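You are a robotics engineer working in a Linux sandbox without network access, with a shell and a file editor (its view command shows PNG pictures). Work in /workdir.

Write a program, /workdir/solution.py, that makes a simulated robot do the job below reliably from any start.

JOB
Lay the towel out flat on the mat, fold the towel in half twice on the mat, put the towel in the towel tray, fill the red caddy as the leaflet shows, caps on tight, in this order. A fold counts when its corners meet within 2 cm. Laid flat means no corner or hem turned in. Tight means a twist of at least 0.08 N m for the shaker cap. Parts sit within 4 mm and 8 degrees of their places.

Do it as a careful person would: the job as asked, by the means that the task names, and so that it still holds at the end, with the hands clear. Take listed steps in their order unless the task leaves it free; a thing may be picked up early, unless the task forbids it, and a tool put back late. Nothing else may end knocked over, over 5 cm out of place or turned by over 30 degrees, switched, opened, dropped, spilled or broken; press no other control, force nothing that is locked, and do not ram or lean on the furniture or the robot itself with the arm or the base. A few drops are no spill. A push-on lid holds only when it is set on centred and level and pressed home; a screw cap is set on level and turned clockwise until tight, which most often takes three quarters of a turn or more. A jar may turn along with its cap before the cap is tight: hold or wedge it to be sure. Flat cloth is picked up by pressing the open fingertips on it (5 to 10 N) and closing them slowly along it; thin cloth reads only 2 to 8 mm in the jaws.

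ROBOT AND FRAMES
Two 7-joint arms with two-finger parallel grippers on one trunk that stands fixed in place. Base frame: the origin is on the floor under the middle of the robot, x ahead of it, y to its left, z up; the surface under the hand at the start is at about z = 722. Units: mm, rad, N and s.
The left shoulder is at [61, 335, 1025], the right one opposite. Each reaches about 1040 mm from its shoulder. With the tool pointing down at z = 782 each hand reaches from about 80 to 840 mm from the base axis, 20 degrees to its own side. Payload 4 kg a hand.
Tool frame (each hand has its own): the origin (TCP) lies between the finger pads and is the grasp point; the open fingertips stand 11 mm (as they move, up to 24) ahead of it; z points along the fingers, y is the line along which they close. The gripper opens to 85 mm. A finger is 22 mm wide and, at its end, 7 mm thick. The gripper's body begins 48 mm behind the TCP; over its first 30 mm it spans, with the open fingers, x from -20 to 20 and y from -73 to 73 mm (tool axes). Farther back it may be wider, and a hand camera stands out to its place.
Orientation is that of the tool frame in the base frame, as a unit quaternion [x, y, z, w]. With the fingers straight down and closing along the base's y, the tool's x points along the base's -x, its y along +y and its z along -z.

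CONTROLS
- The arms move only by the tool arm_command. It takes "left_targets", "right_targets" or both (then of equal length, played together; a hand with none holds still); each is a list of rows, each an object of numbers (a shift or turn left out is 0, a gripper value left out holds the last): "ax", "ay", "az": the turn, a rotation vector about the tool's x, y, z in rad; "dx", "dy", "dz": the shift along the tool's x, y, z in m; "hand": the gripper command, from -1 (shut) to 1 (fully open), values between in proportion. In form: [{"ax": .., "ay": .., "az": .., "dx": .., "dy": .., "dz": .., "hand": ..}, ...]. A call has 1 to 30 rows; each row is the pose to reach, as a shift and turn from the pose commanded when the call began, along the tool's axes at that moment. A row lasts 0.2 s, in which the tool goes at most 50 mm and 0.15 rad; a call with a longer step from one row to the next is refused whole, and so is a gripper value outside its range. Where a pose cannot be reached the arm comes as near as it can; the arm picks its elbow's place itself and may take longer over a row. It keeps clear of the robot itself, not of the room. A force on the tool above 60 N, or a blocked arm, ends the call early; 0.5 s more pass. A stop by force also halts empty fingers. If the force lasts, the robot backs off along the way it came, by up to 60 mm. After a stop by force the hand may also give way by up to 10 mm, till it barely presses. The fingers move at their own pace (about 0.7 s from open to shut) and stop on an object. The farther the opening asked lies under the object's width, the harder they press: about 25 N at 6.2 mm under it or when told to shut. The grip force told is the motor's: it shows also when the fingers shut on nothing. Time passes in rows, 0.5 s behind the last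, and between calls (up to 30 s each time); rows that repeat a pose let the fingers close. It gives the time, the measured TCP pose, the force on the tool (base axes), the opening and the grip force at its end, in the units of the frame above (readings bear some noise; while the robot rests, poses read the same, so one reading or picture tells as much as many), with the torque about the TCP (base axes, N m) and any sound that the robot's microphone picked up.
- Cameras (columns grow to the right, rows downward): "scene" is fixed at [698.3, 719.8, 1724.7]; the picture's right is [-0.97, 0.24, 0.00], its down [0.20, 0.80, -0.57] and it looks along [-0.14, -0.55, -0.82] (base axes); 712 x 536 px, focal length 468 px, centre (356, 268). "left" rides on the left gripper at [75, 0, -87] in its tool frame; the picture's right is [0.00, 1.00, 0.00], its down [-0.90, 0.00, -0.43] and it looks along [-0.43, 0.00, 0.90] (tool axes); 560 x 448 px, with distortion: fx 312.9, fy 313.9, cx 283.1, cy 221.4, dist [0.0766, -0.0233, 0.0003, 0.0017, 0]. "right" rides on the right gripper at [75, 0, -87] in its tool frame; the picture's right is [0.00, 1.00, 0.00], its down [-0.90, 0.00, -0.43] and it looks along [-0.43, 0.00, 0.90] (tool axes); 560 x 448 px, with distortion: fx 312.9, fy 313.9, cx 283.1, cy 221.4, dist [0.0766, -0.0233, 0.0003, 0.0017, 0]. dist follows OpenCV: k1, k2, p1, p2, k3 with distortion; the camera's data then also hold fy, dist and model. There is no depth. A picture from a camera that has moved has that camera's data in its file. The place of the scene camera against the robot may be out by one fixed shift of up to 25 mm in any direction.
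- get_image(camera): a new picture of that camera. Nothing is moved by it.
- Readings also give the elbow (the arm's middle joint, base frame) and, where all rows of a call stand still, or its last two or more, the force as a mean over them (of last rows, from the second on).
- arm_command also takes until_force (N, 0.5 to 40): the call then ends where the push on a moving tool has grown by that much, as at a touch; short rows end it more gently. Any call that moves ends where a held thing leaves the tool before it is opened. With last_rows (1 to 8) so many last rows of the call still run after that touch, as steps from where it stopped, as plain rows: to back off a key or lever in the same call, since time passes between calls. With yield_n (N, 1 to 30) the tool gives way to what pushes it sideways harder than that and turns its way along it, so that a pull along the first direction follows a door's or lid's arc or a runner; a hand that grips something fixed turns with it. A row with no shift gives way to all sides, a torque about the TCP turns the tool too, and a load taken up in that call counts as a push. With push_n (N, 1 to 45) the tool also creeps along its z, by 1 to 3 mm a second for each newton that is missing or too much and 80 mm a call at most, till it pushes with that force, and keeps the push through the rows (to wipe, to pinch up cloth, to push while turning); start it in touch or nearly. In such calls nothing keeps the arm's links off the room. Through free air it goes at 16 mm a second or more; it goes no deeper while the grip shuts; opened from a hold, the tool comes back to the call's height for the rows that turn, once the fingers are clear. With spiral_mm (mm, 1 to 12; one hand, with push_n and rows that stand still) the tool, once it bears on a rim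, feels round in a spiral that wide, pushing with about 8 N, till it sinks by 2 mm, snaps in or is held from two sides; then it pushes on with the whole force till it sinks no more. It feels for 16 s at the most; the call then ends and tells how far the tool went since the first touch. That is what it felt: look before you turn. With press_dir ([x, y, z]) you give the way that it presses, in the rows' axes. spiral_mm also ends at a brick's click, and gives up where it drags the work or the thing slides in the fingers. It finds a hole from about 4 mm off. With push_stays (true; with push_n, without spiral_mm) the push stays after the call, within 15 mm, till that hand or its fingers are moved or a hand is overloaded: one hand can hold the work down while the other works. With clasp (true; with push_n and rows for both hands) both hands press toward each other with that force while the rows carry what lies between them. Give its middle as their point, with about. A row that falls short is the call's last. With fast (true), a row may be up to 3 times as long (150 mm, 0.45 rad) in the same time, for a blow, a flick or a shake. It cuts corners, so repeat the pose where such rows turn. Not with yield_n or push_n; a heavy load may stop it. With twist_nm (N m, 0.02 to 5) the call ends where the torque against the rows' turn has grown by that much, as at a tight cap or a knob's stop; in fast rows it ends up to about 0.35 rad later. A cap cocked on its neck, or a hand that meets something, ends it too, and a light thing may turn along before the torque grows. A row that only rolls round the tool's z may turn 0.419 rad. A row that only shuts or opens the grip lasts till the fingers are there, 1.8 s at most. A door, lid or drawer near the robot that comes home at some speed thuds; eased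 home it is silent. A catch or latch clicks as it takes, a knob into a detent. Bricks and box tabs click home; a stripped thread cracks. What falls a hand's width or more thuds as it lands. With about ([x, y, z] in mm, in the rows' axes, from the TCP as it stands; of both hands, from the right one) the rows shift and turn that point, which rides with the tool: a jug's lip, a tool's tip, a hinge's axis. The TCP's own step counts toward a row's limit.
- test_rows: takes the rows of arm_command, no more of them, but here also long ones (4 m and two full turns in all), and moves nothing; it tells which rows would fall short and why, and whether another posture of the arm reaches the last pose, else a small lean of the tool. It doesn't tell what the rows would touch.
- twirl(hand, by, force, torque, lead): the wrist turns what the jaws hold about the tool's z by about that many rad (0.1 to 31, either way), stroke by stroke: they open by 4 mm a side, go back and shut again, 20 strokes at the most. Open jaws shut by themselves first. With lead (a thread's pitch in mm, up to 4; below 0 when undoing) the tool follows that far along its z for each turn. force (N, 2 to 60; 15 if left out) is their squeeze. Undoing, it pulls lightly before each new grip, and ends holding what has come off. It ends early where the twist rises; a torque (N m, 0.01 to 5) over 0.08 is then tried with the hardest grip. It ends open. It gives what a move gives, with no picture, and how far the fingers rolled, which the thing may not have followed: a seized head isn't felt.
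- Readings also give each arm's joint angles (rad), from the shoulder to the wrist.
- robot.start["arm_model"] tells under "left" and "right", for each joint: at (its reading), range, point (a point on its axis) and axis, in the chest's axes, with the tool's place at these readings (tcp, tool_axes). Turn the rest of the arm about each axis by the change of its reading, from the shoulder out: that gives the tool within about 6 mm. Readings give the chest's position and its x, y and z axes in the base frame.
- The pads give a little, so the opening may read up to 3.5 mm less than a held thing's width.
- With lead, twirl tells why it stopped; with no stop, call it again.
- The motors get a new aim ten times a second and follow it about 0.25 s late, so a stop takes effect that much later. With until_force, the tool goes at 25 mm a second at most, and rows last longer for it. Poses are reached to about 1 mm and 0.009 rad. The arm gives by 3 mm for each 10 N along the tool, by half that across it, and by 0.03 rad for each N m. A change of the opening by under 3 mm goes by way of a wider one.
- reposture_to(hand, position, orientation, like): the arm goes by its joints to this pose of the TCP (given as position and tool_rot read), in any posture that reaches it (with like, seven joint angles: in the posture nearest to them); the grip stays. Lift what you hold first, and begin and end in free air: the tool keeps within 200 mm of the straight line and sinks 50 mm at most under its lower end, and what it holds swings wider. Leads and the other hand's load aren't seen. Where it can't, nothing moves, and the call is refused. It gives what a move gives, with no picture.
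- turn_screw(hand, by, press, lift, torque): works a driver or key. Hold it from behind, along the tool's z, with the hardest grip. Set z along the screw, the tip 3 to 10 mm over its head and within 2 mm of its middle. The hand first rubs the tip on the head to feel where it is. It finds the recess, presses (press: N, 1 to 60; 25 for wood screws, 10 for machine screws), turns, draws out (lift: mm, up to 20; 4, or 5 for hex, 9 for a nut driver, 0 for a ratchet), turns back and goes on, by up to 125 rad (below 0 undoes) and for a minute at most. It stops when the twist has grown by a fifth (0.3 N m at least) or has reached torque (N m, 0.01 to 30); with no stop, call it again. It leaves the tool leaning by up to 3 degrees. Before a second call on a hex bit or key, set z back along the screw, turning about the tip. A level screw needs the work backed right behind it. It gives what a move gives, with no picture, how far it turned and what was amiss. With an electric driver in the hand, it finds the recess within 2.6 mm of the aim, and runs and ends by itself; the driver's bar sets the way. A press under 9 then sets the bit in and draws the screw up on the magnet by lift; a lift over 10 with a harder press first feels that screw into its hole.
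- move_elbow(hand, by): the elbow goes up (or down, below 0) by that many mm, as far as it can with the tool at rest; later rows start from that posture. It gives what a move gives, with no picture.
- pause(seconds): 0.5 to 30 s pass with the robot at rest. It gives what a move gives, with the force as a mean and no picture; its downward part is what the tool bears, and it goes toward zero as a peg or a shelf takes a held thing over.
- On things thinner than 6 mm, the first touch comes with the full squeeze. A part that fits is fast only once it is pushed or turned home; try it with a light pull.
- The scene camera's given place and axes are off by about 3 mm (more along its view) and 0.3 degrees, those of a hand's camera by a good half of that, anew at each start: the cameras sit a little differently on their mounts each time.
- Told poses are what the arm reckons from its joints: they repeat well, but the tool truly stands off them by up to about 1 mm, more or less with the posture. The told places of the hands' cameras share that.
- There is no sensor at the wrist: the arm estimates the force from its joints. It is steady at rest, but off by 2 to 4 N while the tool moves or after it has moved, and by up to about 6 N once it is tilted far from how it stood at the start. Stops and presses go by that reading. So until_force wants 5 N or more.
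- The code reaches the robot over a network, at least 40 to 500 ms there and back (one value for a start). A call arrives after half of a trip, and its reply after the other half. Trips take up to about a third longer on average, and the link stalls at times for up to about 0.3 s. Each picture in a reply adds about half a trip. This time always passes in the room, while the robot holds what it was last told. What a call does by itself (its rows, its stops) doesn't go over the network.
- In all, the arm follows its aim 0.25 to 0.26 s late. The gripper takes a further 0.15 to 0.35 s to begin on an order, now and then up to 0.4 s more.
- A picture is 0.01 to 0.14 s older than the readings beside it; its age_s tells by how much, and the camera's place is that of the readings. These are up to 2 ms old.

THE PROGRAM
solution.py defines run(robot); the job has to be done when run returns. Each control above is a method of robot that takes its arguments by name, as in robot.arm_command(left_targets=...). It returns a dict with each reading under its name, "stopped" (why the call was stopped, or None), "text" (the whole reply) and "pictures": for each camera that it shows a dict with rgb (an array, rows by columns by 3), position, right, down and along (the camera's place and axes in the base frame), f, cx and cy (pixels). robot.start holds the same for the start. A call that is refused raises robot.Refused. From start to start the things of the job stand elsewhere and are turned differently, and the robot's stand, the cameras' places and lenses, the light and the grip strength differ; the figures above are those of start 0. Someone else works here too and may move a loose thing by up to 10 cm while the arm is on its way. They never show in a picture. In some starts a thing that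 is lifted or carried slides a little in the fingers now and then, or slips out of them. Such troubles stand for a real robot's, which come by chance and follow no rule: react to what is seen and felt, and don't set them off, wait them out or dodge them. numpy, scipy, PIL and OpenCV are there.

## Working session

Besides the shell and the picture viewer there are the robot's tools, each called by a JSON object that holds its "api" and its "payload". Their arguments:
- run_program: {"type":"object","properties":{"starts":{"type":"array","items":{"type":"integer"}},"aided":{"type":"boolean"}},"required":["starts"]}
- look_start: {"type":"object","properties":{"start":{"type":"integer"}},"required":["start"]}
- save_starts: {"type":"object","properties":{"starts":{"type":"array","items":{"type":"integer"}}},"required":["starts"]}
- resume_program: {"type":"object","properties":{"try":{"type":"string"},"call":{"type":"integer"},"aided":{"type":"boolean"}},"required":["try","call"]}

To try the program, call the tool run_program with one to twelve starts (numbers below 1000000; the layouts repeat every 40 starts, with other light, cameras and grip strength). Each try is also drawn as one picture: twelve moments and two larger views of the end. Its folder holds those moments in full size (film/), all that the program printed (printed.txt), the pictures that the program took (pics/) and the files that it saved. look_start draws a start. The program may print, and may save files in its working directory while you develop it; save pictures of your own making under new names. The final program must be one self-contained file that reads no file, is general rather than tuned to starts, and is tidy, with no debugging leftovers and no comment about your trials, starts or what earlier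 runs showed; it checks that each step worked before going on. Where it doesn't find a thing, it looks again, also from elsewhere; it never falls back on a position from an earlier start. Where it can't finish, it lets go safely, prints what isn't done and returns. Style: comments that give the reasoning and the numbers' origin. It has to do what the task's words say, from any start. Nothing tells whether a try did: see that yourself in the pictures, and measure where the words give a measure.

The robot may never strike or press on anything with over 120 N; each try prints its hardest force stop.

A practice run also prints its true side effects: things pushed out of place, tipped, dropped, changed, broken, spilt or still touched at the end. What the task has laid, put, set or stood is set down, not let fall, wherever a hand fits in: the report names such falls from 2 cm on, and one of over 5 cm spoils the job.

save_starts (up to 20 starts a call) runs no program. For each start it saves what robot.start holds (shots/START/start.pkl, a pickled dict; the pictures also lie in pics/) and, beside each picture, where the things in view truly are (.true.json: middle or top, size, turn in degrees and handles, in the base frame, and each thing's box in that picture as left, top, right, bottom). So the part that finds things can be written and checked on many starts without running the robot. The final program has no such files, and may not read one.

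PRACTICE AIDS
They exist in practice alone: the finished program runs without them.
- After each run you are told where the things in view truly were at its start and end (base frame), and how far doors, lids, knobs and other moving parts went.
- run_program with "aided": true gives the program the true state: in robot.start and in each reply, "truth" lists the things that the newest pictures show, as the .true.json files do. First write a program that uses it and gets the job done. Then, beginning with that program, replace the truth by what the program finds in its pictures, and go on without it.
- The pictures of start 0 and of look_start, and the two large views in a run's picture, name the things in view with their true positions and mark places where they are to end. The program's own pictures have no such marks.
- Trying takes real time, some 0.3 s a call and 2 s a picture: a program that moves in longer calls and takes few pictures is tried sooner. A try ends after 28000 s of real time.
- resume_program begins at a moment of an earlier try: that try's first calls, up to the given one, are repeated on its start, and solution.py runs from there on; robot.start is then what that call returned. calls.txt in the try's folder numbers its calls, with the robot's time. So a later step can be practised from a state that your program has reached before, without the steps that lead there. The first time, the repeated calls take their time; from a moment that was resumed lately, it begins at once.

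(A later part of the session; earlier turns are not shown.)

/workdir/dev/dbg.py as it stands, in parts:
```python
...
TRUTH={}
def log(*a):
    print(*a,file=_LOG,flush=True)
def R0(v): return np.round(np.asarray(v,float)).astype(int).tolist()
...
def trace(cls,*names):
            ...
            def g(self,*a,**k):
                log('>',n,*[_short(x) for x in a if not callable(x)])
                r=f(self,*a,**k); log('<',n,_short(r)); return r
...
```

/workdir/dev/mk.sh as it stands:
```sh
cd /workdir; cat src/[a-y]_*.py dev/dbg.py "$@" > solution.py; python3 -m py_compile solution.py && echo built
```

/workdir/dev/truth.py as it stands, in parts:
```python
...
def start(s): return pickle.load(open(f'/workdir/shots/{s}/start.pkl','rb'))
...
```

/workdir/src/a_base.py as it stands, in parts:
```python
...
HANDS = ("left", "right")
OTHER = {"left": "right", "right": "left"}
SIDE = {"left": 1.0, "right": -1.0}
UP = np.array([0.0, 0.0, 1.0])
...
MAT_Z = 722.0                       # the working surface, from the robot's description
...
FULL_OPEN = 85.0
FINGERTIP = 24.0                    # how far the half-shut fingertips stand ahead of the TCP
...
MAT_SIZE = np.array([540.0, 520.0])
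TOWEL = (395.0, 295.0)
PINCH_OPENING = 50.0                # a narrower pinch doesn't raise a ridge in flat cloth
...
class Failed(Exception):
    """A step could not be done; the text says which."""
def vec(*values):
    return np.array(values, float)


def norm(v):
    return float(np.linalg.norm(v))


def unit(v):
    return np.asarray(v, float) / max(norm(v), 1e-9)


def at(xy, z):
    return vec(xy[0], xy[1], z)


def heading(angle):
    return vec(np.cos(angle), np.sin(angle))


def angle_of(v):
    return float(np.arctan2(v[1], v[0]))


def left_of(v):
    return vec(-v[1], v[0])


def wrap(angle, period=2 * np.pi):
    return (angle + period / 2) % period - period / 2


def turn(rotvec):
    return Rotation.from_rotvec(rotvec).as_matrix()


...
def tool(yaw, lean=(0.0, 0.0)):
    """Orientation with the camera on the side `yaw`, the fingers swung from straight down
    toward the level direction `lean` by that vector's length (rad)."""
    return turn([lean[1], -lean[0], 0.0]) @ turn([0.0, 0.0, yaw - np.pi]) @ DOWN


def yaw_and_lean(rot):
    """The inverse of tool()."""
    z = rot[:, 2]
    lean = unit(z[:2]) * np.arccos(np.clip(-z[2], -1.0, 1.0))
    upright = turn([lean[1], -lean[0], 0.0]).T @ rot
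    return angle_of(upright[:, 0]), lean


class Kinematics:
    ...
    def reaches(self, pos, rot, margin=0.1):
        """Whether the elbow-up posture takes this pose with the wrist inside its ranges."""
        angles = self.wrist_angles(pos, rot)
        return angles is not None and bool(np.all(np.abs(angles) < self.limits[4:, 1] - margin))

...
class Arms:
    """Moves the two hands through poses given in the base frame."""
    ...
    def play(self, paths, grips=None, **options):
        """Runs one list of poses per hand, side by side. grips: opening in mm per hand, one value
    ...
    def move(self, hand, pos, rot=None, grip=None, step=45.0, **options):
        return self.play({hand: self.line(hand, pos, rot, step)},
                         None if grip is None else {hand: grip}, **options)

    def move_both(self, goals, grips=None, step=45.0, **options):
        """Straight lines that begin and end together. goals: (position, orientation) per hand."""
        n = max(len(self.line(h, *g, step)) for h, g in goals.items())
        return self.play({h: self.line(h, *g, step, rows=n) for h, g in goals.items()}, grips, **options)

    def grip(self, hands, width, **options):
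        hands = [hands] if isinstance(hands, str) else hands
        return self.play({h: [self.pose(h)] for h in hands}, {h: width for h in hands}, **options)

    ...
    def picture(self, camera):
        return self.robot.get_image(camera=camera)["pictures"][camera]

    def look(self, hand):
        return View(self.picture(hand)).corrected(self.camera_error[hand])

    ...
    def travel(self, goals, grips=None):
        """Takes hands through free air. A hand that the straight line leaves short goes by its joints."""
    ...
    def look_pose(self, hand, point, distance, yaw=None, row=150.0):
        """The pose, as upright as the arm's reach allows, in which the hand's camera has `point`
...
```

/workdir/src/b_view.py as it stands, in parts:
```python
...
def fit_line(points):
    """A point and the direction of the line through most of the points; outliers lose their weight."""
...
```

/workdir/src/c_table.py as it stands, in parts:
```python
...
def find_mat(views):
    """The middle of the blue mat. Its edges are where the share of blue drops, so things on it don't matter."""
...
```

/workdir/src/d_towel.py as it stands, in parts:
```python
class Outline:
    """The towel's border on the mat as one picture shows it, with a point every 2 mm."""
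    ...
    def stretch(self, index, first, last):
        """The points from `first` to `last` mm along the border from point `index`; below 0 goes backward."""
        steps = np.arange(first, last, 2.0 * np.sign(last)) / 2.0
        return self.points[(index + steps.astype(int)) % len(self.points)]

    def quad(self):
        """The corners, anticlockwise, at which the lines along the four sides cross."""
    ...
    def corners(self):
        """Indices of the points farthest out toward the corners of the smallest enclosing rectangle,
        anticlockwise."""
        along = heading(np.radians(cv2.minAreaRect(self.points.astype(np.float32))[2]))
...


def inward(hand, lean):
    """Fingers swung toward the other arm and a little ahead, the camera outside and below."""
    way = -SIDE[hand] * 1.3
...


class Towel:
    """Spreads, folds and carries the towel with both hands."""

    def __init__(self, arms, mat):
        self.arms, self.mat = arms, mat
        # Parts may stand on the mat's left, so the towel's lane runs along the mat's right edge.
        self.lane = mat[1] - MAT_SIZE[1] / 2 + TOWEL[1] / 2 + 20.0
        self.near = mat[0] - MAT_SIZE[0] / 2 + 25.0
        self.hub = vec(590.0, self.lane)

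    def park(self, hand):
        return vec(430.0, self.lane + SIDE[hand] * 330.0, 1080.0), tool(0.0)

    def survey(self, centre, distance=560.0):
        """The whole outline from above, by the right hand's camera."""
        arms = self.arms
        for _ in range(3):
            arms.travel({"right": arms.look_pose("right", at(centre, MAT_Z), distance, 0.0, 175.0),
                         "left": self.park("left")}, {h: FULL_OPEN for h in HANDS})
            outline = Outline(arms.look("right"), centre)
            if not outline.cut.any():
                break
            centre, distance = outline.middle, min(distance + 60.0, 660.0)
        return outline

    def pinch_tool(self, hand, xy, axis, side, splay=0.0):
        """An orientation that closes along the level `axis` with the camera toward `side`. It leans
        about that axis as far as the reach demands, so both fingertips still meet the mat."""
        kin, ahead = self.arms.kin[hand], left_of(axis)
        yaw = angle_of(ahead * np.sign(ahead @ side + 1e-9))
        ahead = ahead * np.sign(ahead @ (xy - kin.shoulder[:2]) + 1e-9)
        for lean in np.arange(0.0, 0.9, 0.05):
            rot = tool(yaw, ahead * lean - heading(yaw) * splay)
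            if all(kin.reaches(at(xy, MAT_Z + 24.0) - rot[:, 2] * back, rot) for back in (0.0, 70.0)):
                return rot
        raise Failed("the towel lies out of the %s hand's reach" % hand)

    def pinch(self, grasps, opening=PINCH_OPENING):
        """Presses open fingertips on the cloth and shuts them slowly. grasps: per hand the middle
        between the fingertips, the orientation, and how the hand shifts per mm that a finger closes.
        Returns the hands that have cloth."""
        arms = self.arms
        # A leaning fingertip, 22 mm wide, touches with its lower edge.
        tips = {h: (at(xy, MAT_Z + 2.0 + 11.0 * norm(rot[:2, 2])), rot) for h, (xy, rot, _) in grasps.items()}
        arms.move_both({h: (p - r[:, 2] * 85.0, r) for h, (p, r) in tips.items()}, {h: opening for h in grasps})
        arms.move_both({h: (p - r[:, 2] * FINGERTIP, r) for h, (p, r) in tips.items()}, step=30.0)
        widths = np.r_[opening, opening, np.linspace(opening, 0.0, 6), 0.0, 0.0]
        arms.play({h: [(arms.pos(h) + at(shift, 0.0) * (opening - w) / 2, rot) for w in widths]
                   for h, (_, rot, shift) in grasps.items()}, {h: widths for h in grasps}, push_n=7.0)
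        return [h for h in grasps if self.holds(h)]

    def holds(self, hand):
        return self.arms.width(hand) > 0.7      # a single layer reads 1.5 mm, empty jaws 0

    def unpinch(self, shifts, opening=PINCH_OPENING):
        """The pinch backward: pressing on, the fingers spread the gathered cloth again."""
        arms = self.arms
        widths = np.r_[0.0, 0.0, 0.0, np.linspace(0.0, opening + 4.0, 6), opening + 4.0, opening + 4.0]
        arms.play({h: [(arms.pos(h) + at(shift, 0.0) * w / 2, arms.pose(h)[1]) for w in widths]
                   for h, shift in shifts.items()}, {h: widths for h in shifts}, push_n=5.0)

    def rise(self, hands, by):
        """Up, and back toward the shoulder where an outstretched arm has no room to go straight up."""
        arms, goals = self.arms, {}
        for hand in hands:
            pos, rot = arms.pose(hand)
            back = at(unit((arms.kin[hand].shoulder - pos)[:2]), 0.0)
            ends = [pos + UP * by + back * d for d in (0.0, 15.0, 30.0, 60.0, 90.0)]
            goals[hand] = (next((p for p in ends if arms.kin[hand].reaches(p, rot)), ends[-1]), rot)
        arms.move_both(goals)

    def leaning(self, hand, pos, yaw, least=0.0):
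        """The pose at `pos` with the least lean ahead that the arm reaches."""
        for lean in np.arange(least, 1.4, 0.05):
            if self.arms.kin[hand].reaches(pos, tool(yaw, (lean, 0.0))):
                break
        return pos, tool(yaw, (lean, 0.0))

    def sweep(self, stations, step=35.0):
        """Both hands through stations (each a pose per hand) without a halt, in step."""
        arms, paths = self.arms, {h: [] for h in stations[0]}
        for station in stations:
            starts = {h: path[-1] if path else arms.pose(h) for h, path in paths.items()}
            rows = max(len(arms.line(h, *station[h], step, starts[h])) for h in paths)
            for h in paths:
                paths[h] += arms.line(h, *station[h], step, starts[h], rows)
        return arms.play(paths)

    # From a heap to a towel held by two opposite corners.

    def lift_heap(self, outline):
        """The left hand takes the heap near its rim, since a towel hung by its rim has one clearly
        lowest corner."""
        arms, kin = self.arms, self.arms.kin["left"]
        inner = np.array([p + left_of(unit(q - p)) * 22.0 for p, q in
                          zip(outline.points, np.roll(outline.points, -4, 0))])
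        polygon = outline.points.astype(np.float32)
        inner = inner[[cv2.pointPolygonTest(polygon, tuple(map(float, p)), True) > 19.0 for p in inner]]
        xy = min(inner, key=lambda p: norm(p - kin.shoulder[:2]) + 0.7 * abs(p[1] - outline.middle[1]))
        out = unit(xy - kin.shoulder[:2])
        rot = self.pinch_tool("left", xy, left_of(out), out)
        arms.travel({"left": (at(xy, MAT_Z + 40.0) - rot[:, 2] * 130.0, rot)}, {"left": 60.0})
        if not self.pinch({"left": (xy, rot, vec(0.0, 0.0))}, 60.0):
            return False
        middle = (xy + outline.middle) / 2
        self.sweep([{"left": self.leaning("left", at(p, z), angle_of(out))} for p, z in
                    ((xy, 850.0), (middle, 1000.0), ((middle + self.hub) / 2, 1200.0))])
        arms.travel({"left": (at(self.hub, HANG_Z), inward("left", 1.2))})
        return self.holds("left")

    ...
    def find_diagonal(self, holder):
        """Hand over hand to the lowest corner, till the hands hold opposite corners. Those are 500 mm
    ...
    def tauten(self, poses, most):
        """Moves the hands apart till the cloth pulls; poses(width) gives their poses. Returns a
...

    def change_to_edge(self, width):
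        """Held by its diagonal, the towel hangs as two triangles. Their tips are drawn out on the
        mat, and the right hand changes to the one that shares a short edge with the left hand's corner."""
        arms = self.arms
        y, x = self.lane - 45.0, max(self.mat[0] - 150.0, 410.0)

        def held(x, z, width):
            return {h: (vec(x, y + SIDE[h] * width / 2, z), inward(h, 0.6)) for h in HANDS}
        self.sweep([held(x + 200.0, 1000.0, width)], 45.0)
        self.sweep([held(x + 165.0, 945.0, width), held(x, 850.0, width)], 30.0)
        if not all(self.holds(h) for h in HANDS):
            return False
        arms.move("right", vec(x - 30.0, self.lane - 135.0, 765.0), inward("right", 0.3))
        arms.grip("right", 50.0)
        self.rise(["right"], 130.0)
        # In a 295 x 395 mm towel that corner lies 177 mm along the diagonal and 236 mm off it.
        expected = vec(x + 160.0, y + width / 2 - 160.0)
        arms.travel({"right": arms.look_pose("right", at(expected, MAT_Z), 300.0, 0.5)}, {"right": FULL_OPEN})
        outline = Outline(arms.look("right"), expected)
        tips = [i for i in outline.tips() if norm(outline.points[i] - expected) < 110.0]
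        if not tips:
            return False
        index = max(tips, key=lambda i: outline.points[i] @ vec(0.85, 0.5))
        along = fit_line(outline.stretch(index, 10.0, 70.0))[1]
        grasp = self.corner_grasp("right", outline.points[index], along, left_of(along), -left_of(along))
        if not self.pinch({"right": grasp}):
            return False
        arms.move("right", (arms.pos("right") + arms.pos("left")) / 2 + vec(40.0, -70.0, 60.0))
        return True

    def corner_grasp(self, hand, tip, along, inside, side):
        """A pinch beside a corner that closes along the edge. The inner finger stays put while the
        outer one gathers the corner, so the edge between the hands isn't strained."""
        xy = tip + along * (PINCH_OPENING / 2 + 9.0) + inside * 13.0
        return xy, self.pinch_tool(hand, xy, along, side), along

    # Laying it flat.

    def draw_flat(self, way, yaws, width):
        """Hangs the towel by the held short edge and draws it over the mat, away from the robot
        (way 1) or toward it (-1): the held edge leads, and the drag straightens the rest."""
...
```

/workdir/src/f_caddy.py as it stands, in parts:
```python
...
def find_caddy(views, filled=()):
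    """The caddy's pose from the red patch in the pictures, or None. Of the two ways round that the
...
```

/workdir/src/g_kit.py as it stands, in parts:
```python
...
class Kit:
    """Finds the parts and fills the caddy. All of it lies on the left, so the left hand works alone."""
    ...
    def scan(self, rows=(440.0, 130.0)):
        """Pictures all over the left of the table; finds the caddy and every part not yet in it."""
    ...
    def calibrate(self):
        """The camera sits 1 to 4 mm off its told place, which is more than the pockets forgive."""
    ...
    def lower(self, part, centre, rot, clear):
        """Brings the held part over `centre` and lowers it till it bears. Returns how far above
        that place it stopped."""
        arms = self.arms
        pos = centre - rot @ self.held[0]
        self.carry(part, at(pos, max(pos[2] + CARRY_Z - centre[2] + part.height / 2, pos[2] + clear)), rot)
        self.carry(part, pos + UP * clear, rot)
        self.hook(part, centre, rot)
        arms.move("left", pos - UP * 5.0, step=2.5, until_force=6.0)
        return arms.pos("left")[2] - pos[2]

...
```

View /workdir/dev/a.png

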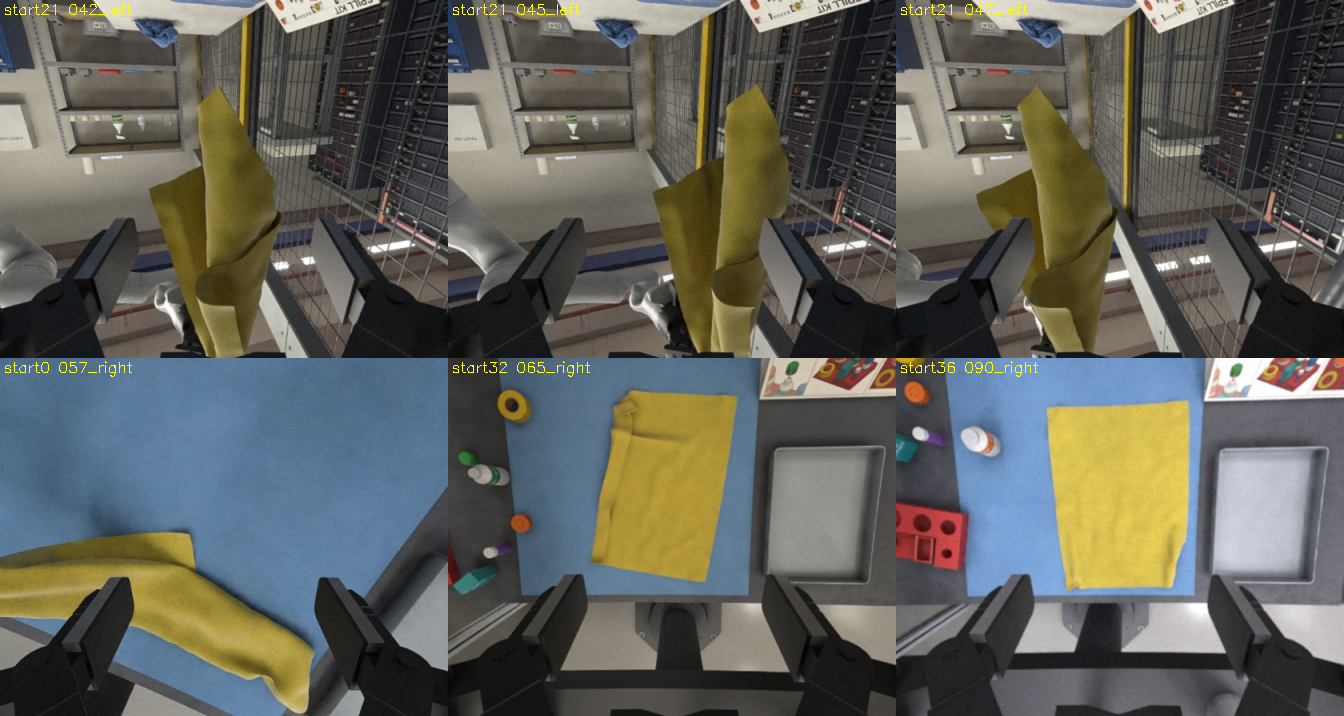

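```bash
cd /workdir && cp src/d_towel.py dev/old_towel.py && python3 - <<'E'
s=open('src/d_towel.py').read()
head=s[:s.index('class Towel:')]
mid=s[s.index('    # From a heap to a towel held by two opposite corners.'):s.index('    def change_to_edge')]
new=head+'''class Towel:
    """Spreads, folds and carries the towel with both hands."""

    def __init__(self, arms, mat):
        self.arms, self.mat = arms, mat
        # Parts may stand on the mat's left, so the towel's lane runs along the mat's right edge.
        self.lane = mat[1] - MAT_SIZE[1] / 2 + TOWEL[1] / 2 + 20.0
        self.near = mat[0] - MAT_SIZE[0] / 2 + 15.0
        self.hub = vec(590.0, self.lane)

    def park(self, hand):
        return vec(430.0, self.lane + SIDE[hand] * 380.0, 1080.0), tool(0.0)

    def survey(self, centre, distance, hand="left", z=MAT_Z + 2.0):
        """The whole outline from above."""
        arms = self.arms
        for _ in range(3):
            arms.travel({hand: arms.look_pose(hand, at(centre, z), distance, -SIDE[hand] * np.pi / 2 if hand == "left" else 0.0, 165.0),
                         OTHER[hand]: self.park(OTHER[hand])}, {h: FULL_OPEN for h in HANDS})
            outline = Outline(arms.look(hand), centre, z)
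            if not outline.cut.any():
                break
            centre, distance = outline.middle, min(distance + 70.0, 640.0)
        return outline

    def holding(self, hand, tip, yaw, lean=(0.0, 0.0), way=None, room=0.0):
        """The pose with the fingertips at `tip`. The fingers lean further along `way` (else away from
        the shoulder) as far as the reach demands, also `room` mm back along them."""
        kin = self.arms.kin[hand]
        way = unit((tip - kin.shoulder)[:2]) if way is None else way
        for more in sorted(np.arange(-1.3, 1.31, 0.05), key=abs):
            rot = tool(yaw, lean + way * more)
            if all(kin.reaches(tip - rot[:, 2] * (FINGERTIP + back), rot) for back in (0.0, room)):
                return tip - rot[:, 2] * FINGERTIP, rot
        raise Failed("the %s hand can't reach the towel at %s" % (hand, np.round(tip)))

    def pinching(self, hand, xy, yaw, splay=0.0, z=MAT_Z):
        """The pose for a pinch. The fingers lean only about the line they close along, so that both
        tips meet the mat. A leaning tip, 22 mm wide, touches with its lower edge."""
        pos, rot = self.holding(hand, at(xy, z + 2.0), yaw, heading(yaw) * splay, heading(yaw), 60.0)
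        return pos + UP * 11.0 * norm(rot[:2, 2]), rot

    def pinch(self, poses, shifts=None, opening=PINCH_OPENING):
        """Presses open fingertips on the cloth and shuts them slowly. shifts: how a hand moves per mm
        that a finger closes. Returns whether all have cloth."""
        arms, widths = self.arms, np.r_[opening, opening, np.linspace(opening, 0.0, 6), 0.0, 0.0]
        arms.travel({h: (p - r[:, 2] * 55.0, r) for h, (p, r) in poses.items()}, {h: opening for h in poses})
        arms.move_both({h: (p + UP * 10.0, r) for h, (p, r) in poses.items()}, step=25.0)
        arms.move_both(poses, step=5.0)
        arms.play({h: [(at(p[:2] + (shifts[h] * (opening - w) / 2 if shifts else 0.0), arms.pos(h)[2]), r) for w in widths]
                   for h, (p, r) in poses.items()}, {h: widths for h in poses}, push_n=7.0)
        return all(self.holds(h) for h in poses)

    def holds(self, hand):
        return self.arms.width(hand) > 0.7      # a single layer reads 1.5 mm, empty jaws 0

    def unpinch(self, shifts, slack=0.0, opening=PINCH_OPENING):
        """The pinch backward: pressing on, the fingers spread the gathered cloth again."""
        arms = self.arms
        widths = np.r_[0.0, 0.0, 0.0, np.linspace(0.0, opening + 4.0, 6), opening + 4.0, opening + 4.0]
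        arms.play({h: [(arms.pos(h) + at(shift, 0.0) * w * (0.5 + slack / widths[-1]), arms.pose(h)[1]) for w in widths]
                   for h, shift in shifts.items()}, {h: widths for h in shifts}, push_n=5.0)

    def rise(self, hands, by):
        """Up, and back toward the shoulder where an outstretched arm has no room to go straight up."""
        arms, goals = self.arms, {}
        for hand in hands:
            pos, rot = arms.pose(hand)
            back = at(unit((arms.kin[hand].shoulder - pos)[:2]), 0.0)
            ends = [pos + UP * by + back * d for d in (0.0, 15.0, 30.0, 60.0, 90.0)]
            goals[hand] = (next((p for p in ends if arms.kin[hand].reaches(p, rot)), ends[-1]), rot)
        arms.move_both(goals)

    def tip(self, hand):
        pos, rot = self.arms.pose(hand)
        return pos + rot[:, 2] * FINGERTIP

    def sweep(self, stations, step=35.0):
        """The hands through stations (each a pose per hand) without a halt, in step."""
        arms, paths = self.arms, {h: [] for h in stations[0]}
        for station in stations:
            starts = {h: path[-1] if path else arms.pose(h) for h, path in paths.items()}
            rows = max(len(arms.line(h, *station[h], step, starts[h])) for h in paths)
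            for h in paths:
                paths[h] += arms.line(h, *station[h], step, starts[h], rows)
        return arms.play(paths)

'''+mid.replace('''        rot = self.pinch_tool("left", xy, left_of(out), out)
        arms.travel({"left": (at(xy, MAT_Z + 40.0) - rot[:, 2] * 130.0, rot)}, {"left": 60.0})
        if not self.pinch({"left": (xy, rot, vec(0.0, 0.0))}, 60.0):''','''        pos, rot = self.pinching("left", xy, angle_of(out))
        arms.travel({"left": (pos - rot[:, 2] * 130.0, rot)}, {"left": 60.0})
        if not self.pinch({"left": (pos, rot)}, opening=60.0):''').replace('self.leaning("left", at(p, z), angle_of(out))','self.holding("left", at(p, z), angle_of(out))').replace('((xy, 850.0), (middle, 1000.0), ((middle + self.hub) / 2, 1200.0))','((xy, 830.0), (middle, 980.0), ((middle + self.hub) / 2, 1180.0))')+'''    def change_to_edge(self, width):
        """Held by its diagonal, the towel hangs as two triangles. Their tips are drawn out on the
        mat, and the right hand changes to the one that shares a short edge with the left hand's corner."""
        arms = self.arms
        y, x = self.lane - 20.0, max(self.mat[0] - 200.0, 380.0)

        def held(x, left, right):
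            return {h: (vec(x, y + SIDE[h] * width / 2, z), inward(h, 0.5)) for h, z in zip(HANDS, (left, right))}
        self.sweep([held(x + 250.0, 1000.0, 1000.0)], 45.0)
        self.sweep([held(x + 215.0, 945.0, 945.0), held(x + 60.0, 850.0, 830.0), held(x, 840.0, 795.0)], 30.0)
        if not all(self.holds(h) for h in HANDS):
            return False
        arms.grip("right", 50.0)
        self.rise(["right"], 130.0)
        # In a 295 x 395 mm towel that corner lies 177 mm along the diagonal and 236 mm off it.
        expected = vec(x + 160.0, y + width / 2 - 165.0)
        arms.travel({"right": arms.look_pose("right", at(expected, MAT_Z), 300.0, 0.5)}, {"right": FULL_OPEN})
        outline = Outline(arms.look("right"), expected)
        tips = [i for i in outline.tips() if norm(outline.points[i] - expected) < 110.0]
        if not tips:
            return False
        index = max(tips, key=lambda i: outline.points[i] @ vec(0.85, 0.5))
        along = fit_line(outline.stretch(index, 10.0, 70.0))[1]
        pose, shift = self.corner_grasp("right", outline.points[index], along, left_of(along), 1.0)
        if not self.pinch({"right": pose}, {"right": shift}):
            return False
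        arms.move("right", (arms.pos("right") + arms.pos("left")) / 2 + vec(40.0, -70.0, 60.0))
        return True

    def corner_frame(self, along, inside):
        """The way in which the fingers close at a corner."""
        return along * np.cos(self.phi) + inside * np.sin(self.phi)

    def corner_yaw(self, hand, way):
        across = left_of(self.corner_frame(vec(0.0, -SIDE[hand]), vec(-way, 0.0)))
        return angle_of(across * np.sign(across @ vec(1.0, -0.3)))

    def corner_grasp(self, hand, tip, along, inside, way):
        """A pinch beside a corner. The inner finger stays put while the outer one gathers the corner,
        so the edge between the hands isn't strained."""
        close = self.corner_frame(along, inside)
        xy = tip + (along + inside) * 13.0 + close * (PINCH_OPENING / 2 - 4.0)
        return self.pinching(hand, xy, self.corner_yaw(hand, way) + angle_of(along * -SIDE[hand]) - np.pi / 2), close

    # Laying it flat.

    def draw_flat(self, way, width, clamped=()):
        """Hangs the towel by the held short edge and draws it over the mat, away from the robot
        (way 1) or toward it (-1): the held edge leads, and the drag straightens the rest."""
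        arms = self.arms
        yaws = {h: 1.4 if h in clamped else self.corner_yaw(h, way) for h in HANDS}
        out = {h: -self.corner_frame(vec(0.0, -SIDE[h]), vec(-way, 0.0)) for h in HANDS}

        def held(x, z, width, over=0.0):
            tips = {h: at(vec(x, self.lane + SIDE[h] * width / 2) + out[h] * over, MAT_Z + z) for h in HANDS}
            return {h: self.holding(h, tips[h], yaws[h], vec(0.3, 0.0)) if z > 100.0 else
                    self.holding(h, tips[h], yaws[h], way=None if h in clamped else heading(yaws[h])) for h in HANDS}
        inset = 13.0 + 46.0 * np.sin(self.phi)
        end = self.near + (TOWEL[0] - inset if way > 0 else inset)
        end = max(end, 700.0 if way > 0 else 330.0)     # the drag must keep clear of the trunk
        middle, hang = float(np.clip(end - way * 400.0, 380.0, 620.0)), TOWEL[0] + 13.0 - inset
        self.sweep([held(middle, 250.0, width - 12.0), held(middle, hang + 35.0, width - 12.0)], 45.0)
        width = self.tauten(lambda w: held(middle, hang + 35.0, w), 320.0)
        if not all(self.holds(h) for h in HANDS):
            return False
        self.hook("hang", width)
        land = end - way * self.drag
        self.sweep([held(land - way * (hang + 60.0 - self.drag), hang + 5.0, width)], 30.0)
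        self.sweep([held(land - way * (hang - 5.0 - self.drag), hang - 90.0, width), held(land - way * 70.0, 55.0, width),
                    held(land, 26.0, width)], 30.0)
        self.sweep([held(land, 13.0, width, -0.4 * self.sweep_in), held(land, 3.0, width, -self.sweep_in)], 8.0)
        self.hook("landed", width)
        for hand in clamped:
            arms.grip(hand, 50.0)
        free = [h for h in HANDS if h not in clamped]
        self.unpinch({h: out[h] for h in free}, self.sweep_in + 3.0)
        if self.drag:
            arms.play({h: arms.line(h, arms.pos(h) + vec(way * self.drag, 0.0, 0.0), step=20.0) for h in free}, push_n=5.0)
        self.rise(HANDS, 110.0)
        return True

    def take_edge(self, right, left, way):
        """Pinches both corners of a short edge."""
        along = unit(left - right)
        inside = left_of(along) * way
        grasps = {"right": self.corner_grasp("right", right, along, inside, way),
                  "left": self.corner_grasp("left", left, -along, inside, way)}
        if not self.pinch({h: g[0] for h, g in grasps.items()}, {h: g[1] for h, g in grasps.items()}):
            return False
        self.rise(HANDS, 120.0)
        return True

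    # Folding.

    def lift_middle(self, left, right, opening, bias):
        """Each hand pinches one end of the fold line, which raises that as a ridge. Lifted, the two
        halves hang side by side and their corners meet by themselves."""
        line = unit(left - right)
        splay = 0.22 if norm(left - right) < 230.0 else 0.0
        return self.pinch({h: self.pinching(h, end - SIDE[h] * line * 14.0 + left_of(line) * bias, angle_of(-line), SIDE[h] * splay)
                           for h, end in (("left", left), ("right", right))}, opening=opening)

    def lay_down(self, hands, end, hang, spin, lean, floor=MAT_Z, drag=45.0):
        """Lifts what the hands hold till it hangs `hang` mm long, turns it by `spin` and lays it down
        traveling toward the robot, so that the fingertips end at `end`."""
        arms = self.arms
        centre = np.mean([self.tip(h)[:2] for h in hands], axis=0)
        offsets = {h: self.tip(h)[:2] - centre for h in hands}
        yaws = {h: yaw_and_lean(arms.pose(h)[1])[0] for h in hands}

        def station(xy, z, share=1.0, tilt=0.0):
            poses = {}
            for h in hands:
                offset = turn(UP * spin * share)[:2, :2] @ (offsets[h] + unit(offsets[h]) * 1.5)
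                splay = -unit(offset) * (0.22 if norm(offset) < 100.0 else 0.0)
                poses[h] = self.holding(h, at(xy + offset, z), yaws[h] + spin * share, splay + vec(tilt, 0.0))
            return poses
        top = floor + hang + 10.0
        self.sweep([station(centre, top + 10.0, 0.0)], 30.0)
        self.hook("hanging", 0)
        first = end + vec(hang + drag, 0.0)
        self.sweep([station((centre + first) / 2, top + 30.0, 0.5), station(first, top + 15.0)], 35.0)
        self.sweep([station(first - vec(10.0, 0.0), top - 10.0), station(first - vec(50.0, 0.0), top - 55.0, tilt=0.3 * lean),
                    station(end + vec(55.0, 0.0), floor + 45.0, tilt=0.8 * lean), station(end, floor + 14.0, tilt=lean)], 25.0)
        self.hook("laid", 0)

    def release(self, hands, opening=26.0):
        """Opens a little and backs off along the fingers, so that the fold slides off them."""
        arms = self.arms
        arms.grip(hands, opening)
        arms.move_both({h: (arms.pos(h) - arms.pose(h)[1][:, 2] * 30.0 - vec(20.0, 0.0, -10.0), arms.pose(h)[1]) for h in hands}, step=20.0)
        self.rise(hands, 80.0)
'''
open('src/d_towel.py','w').write(new)
k=open('src/g_kit.py').read()
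k=k.replace("        self.hook(part, centre, rot)\n","")
open('src/g_kit.py','w').write(k)
E
cat > dev/tdbg.py <<'E'
import traceback
trace(Towel,'lift_heap','lowest_corner','find_diagonal','tauten','change_to_edge','draw_flat','take_edge','lift_middle')
trace(Kit,'set_aside','calibrate')
def own(): return np.array(TRUTH['towel']['own_corners'])
STATE={}
def hook(self,what,val):
    log('@',what,val)
    if what in('hang',): return
    self.arms.picture('right')
    if what=='hanging':
        C=own(); log('R  hang dz',R0([C[t,2]-C[b,2] for t,b in STATE['pairs']]),'w',[self.arms.width(h) for h in HANDS])
    if what=='laid': offsets('  laid')
    if what=='landed': self.arms.picture('left')
Towel.hook=hook
def offsets(name):
    C=own(); d=[norm(C[i]-C[j]) for i in range(4) for j in range(i)]
    log('R',name,[R0((C[t]-C[b])[:2]) for t,b in STATE['pairs']],'max',round(sorted(d)[1] if len(STATE['pairs'])==2 else max(d)),'open',TRUTH['towel']['lies_open'],'top',round(TRUTH['towel']['top_z']-722))
def flatness(o,tag):
    Q=o.quad(); gaps=[np.linalg.norm(o.points-q,axis=1).min() for q in Q]; sides=np.linalg.norm(Q-np.roll(Q,1,0),axis=1); C=own()
    log('R flat',tag,R0(gaps),R0(sorted(sides)),round(o.area/120000,3),TRUTH['towel']['lies_open'],round(TRUTH['towel']['top_z']-722),'err',R0([np.linalg.norm(Q-c[:2],axis=1).min() for c in C]))
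    return max(gaps)<9 and sorted(sides)[0]>280 and sorted(sides)[2]>375 and o.area>0.915*120000
def side_of(Q,way):
    k=max(range(4),key=lambda k:-left_of(unit(Q[(k+1)%4]-Q[k]))@way); return Q[k],Q[(k+1)%4]
X,Y=vec(1,0),vec(0,1)
def setup(robot):
    A=Arms(robot); views=[]
    for x in (420,720):
        A.travel({'left':A.look_pose('left',vec(x,330,MAT_Z),540,0.0),'right':A.look_pose('right',vec(x,-170,MAT_Z),540,0.0)})
        views+=[A.look(h) for h in HANDS]
    mat=find_mat(views); T=Towel(A,mat); K=Kit(A,mat)
    K.caddy=find_caddy(views)
    A.travel({'right':T.park('right')})
    if K.caddy is None: K.scan()
    if K.caddy is not None: K.calibrate()
    return A,T,K,Outline(views[2],z=735.0).middle
def run(robot):
    try: body(robot)
    except Exception: log('R EXC',traceback.format_exc()[-300:].replace('\n','|'))
E
cat > dev/e11.py <<'E'
VARIANTS=[(0.0,12.0,0.0),(np.pi/2,15.0,0.0),(np.pi/4,12.0,0.0),(0.0,12.0,60.0)]
def body(robot):
    A,T,K,heap=setup(robot)
    seed=int(robot.start['pictures']['scene']['position'][0]*10); log('R seed',seed%4,R0(T.mat))
    def use(v): T.phi,T.sweep_in,T.drag=VARIANTS[v]
    A.travel({'left':A.look_pose('left',at(heap,735),420)})
    if not T.lift_heap(Outline(A.look('left'),z=735.0)): return
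    w=T.find_diagonal('left'); v=seed%3; use(v)
    if not w or not T.change_to_edge(w): return
    if not T.draw_flat(1,170,['left']): return
    way=-1; centre=vec(max(T.near+197,520),T.lane)
    o=T.survey(centre,480); ok=flatness(o,'first%d'%v)
    for k in range(6):
        if k>=3 and ok: break
        v=(seed+k)%4; use(v)
        C=o.points[o.corners()]; i=np.argsort(-way*C[:,0])[:2]; r,l=C[i][np.argsort(C[i,1])]
        if not T.take_edge(r,l,way): return
        if not T.draw_flat(way,norm(T.tip('left')-T.tip('right'))): return
        o=T.survey(centre,480); ok=flatness(o,'v%d w%d'%(v,way)); way=-way
    Q=o.quad(); C=own(); far=np.argsort(-C[:,0])[:2]; near=np.argsort(C[:,0])[:2]
    far=far[np.argsort(-C[far,1])]; near=near[np.argsort(-C[near,1])]
    STATE['pairs']=[(far[0],near[0]),(far[1],near[1])]
    lean=(0.5,0.8)[seed%2]; log('R lean',lean)
    if not T.lift_middle(np.mean(side_of(Q,Y),0),np.mean(side_of(Q,-Y),0),50.0,0.0): return
    T.lay_down(HANDS,vec(450,T.lane),190,wrap(np.pi/2-angle_of(T.tip('left')-T.tip('right'))),lean); T.release(HANDS)
    o=T.survey(vec(550,T.lane),380); Q=o.quad(); offsets('fold1'); log('R  sides',R0(np.linalg.norm(Q-np.roll(Q,1,0),axis=1)))
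    STATE['pairs']=[(near[0],near[1]),(far[0],near[1]),(far[1],near[1])]
    if not T.lift_middle(np.mean(side_of(Q,-X),0),np.mean(side_of(Q,X),0),60.0,0.0): return
    T.lay_down(HANDS,vec(470,T.lane),140,wrap(np.pi/2-angle_of(T.tip('left')-T.tip('right'))),lean); T.release(HANDS)
    o=T.survey(vec(545,T.lane),320); Q=o.quad(); offsets('fold2'); log('R  sides',R0(np.linalg.norm(Q-np.roll(Q,1,0),axis=1)))
    a,b=side_of(Q,Y); n=left_of(unit(b-a)); inset=(9.0,-6.0)[seed//2%2]; log('R inset',inset)
    A.travel({'left':T.park('left')})
    if not T.pinch({'right':T.pinching('right',(a+b)/2+n*(30+inset),angle_of(left_of(n)))},{'right':n},60.0): return
    tray=T.mat+vec(-90,-395); spin=wrap(np.pi-angle_of(-n))
    T.lay_down(['right'],tray-X*55,160,spin,0.0,floor=726,drag=20)
    A.move('right',A.pos('right')-UP*5+vec(10,0,0)); T.unpinch({'right':-X},10,60); T.rise(['right'],100)
    T.survey(tray,350,'right'); offsets('tray')
E
bash dev/mk.sh dev/tdbg.py dev/e11.py
```

```text
built
```

```bash
cd /workdir && sed -i 's/-SIDE\[hand\] \* np.pi \/ 2 if hand == "left" else 0.0, 165.0)/-np.pi \/ 2 if hand == "left" else 0.0, 135.0)/' src/d_towel.py && bash dev/mk.sh dev/tdbg.py dev/e11.py
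```

```text
built
```

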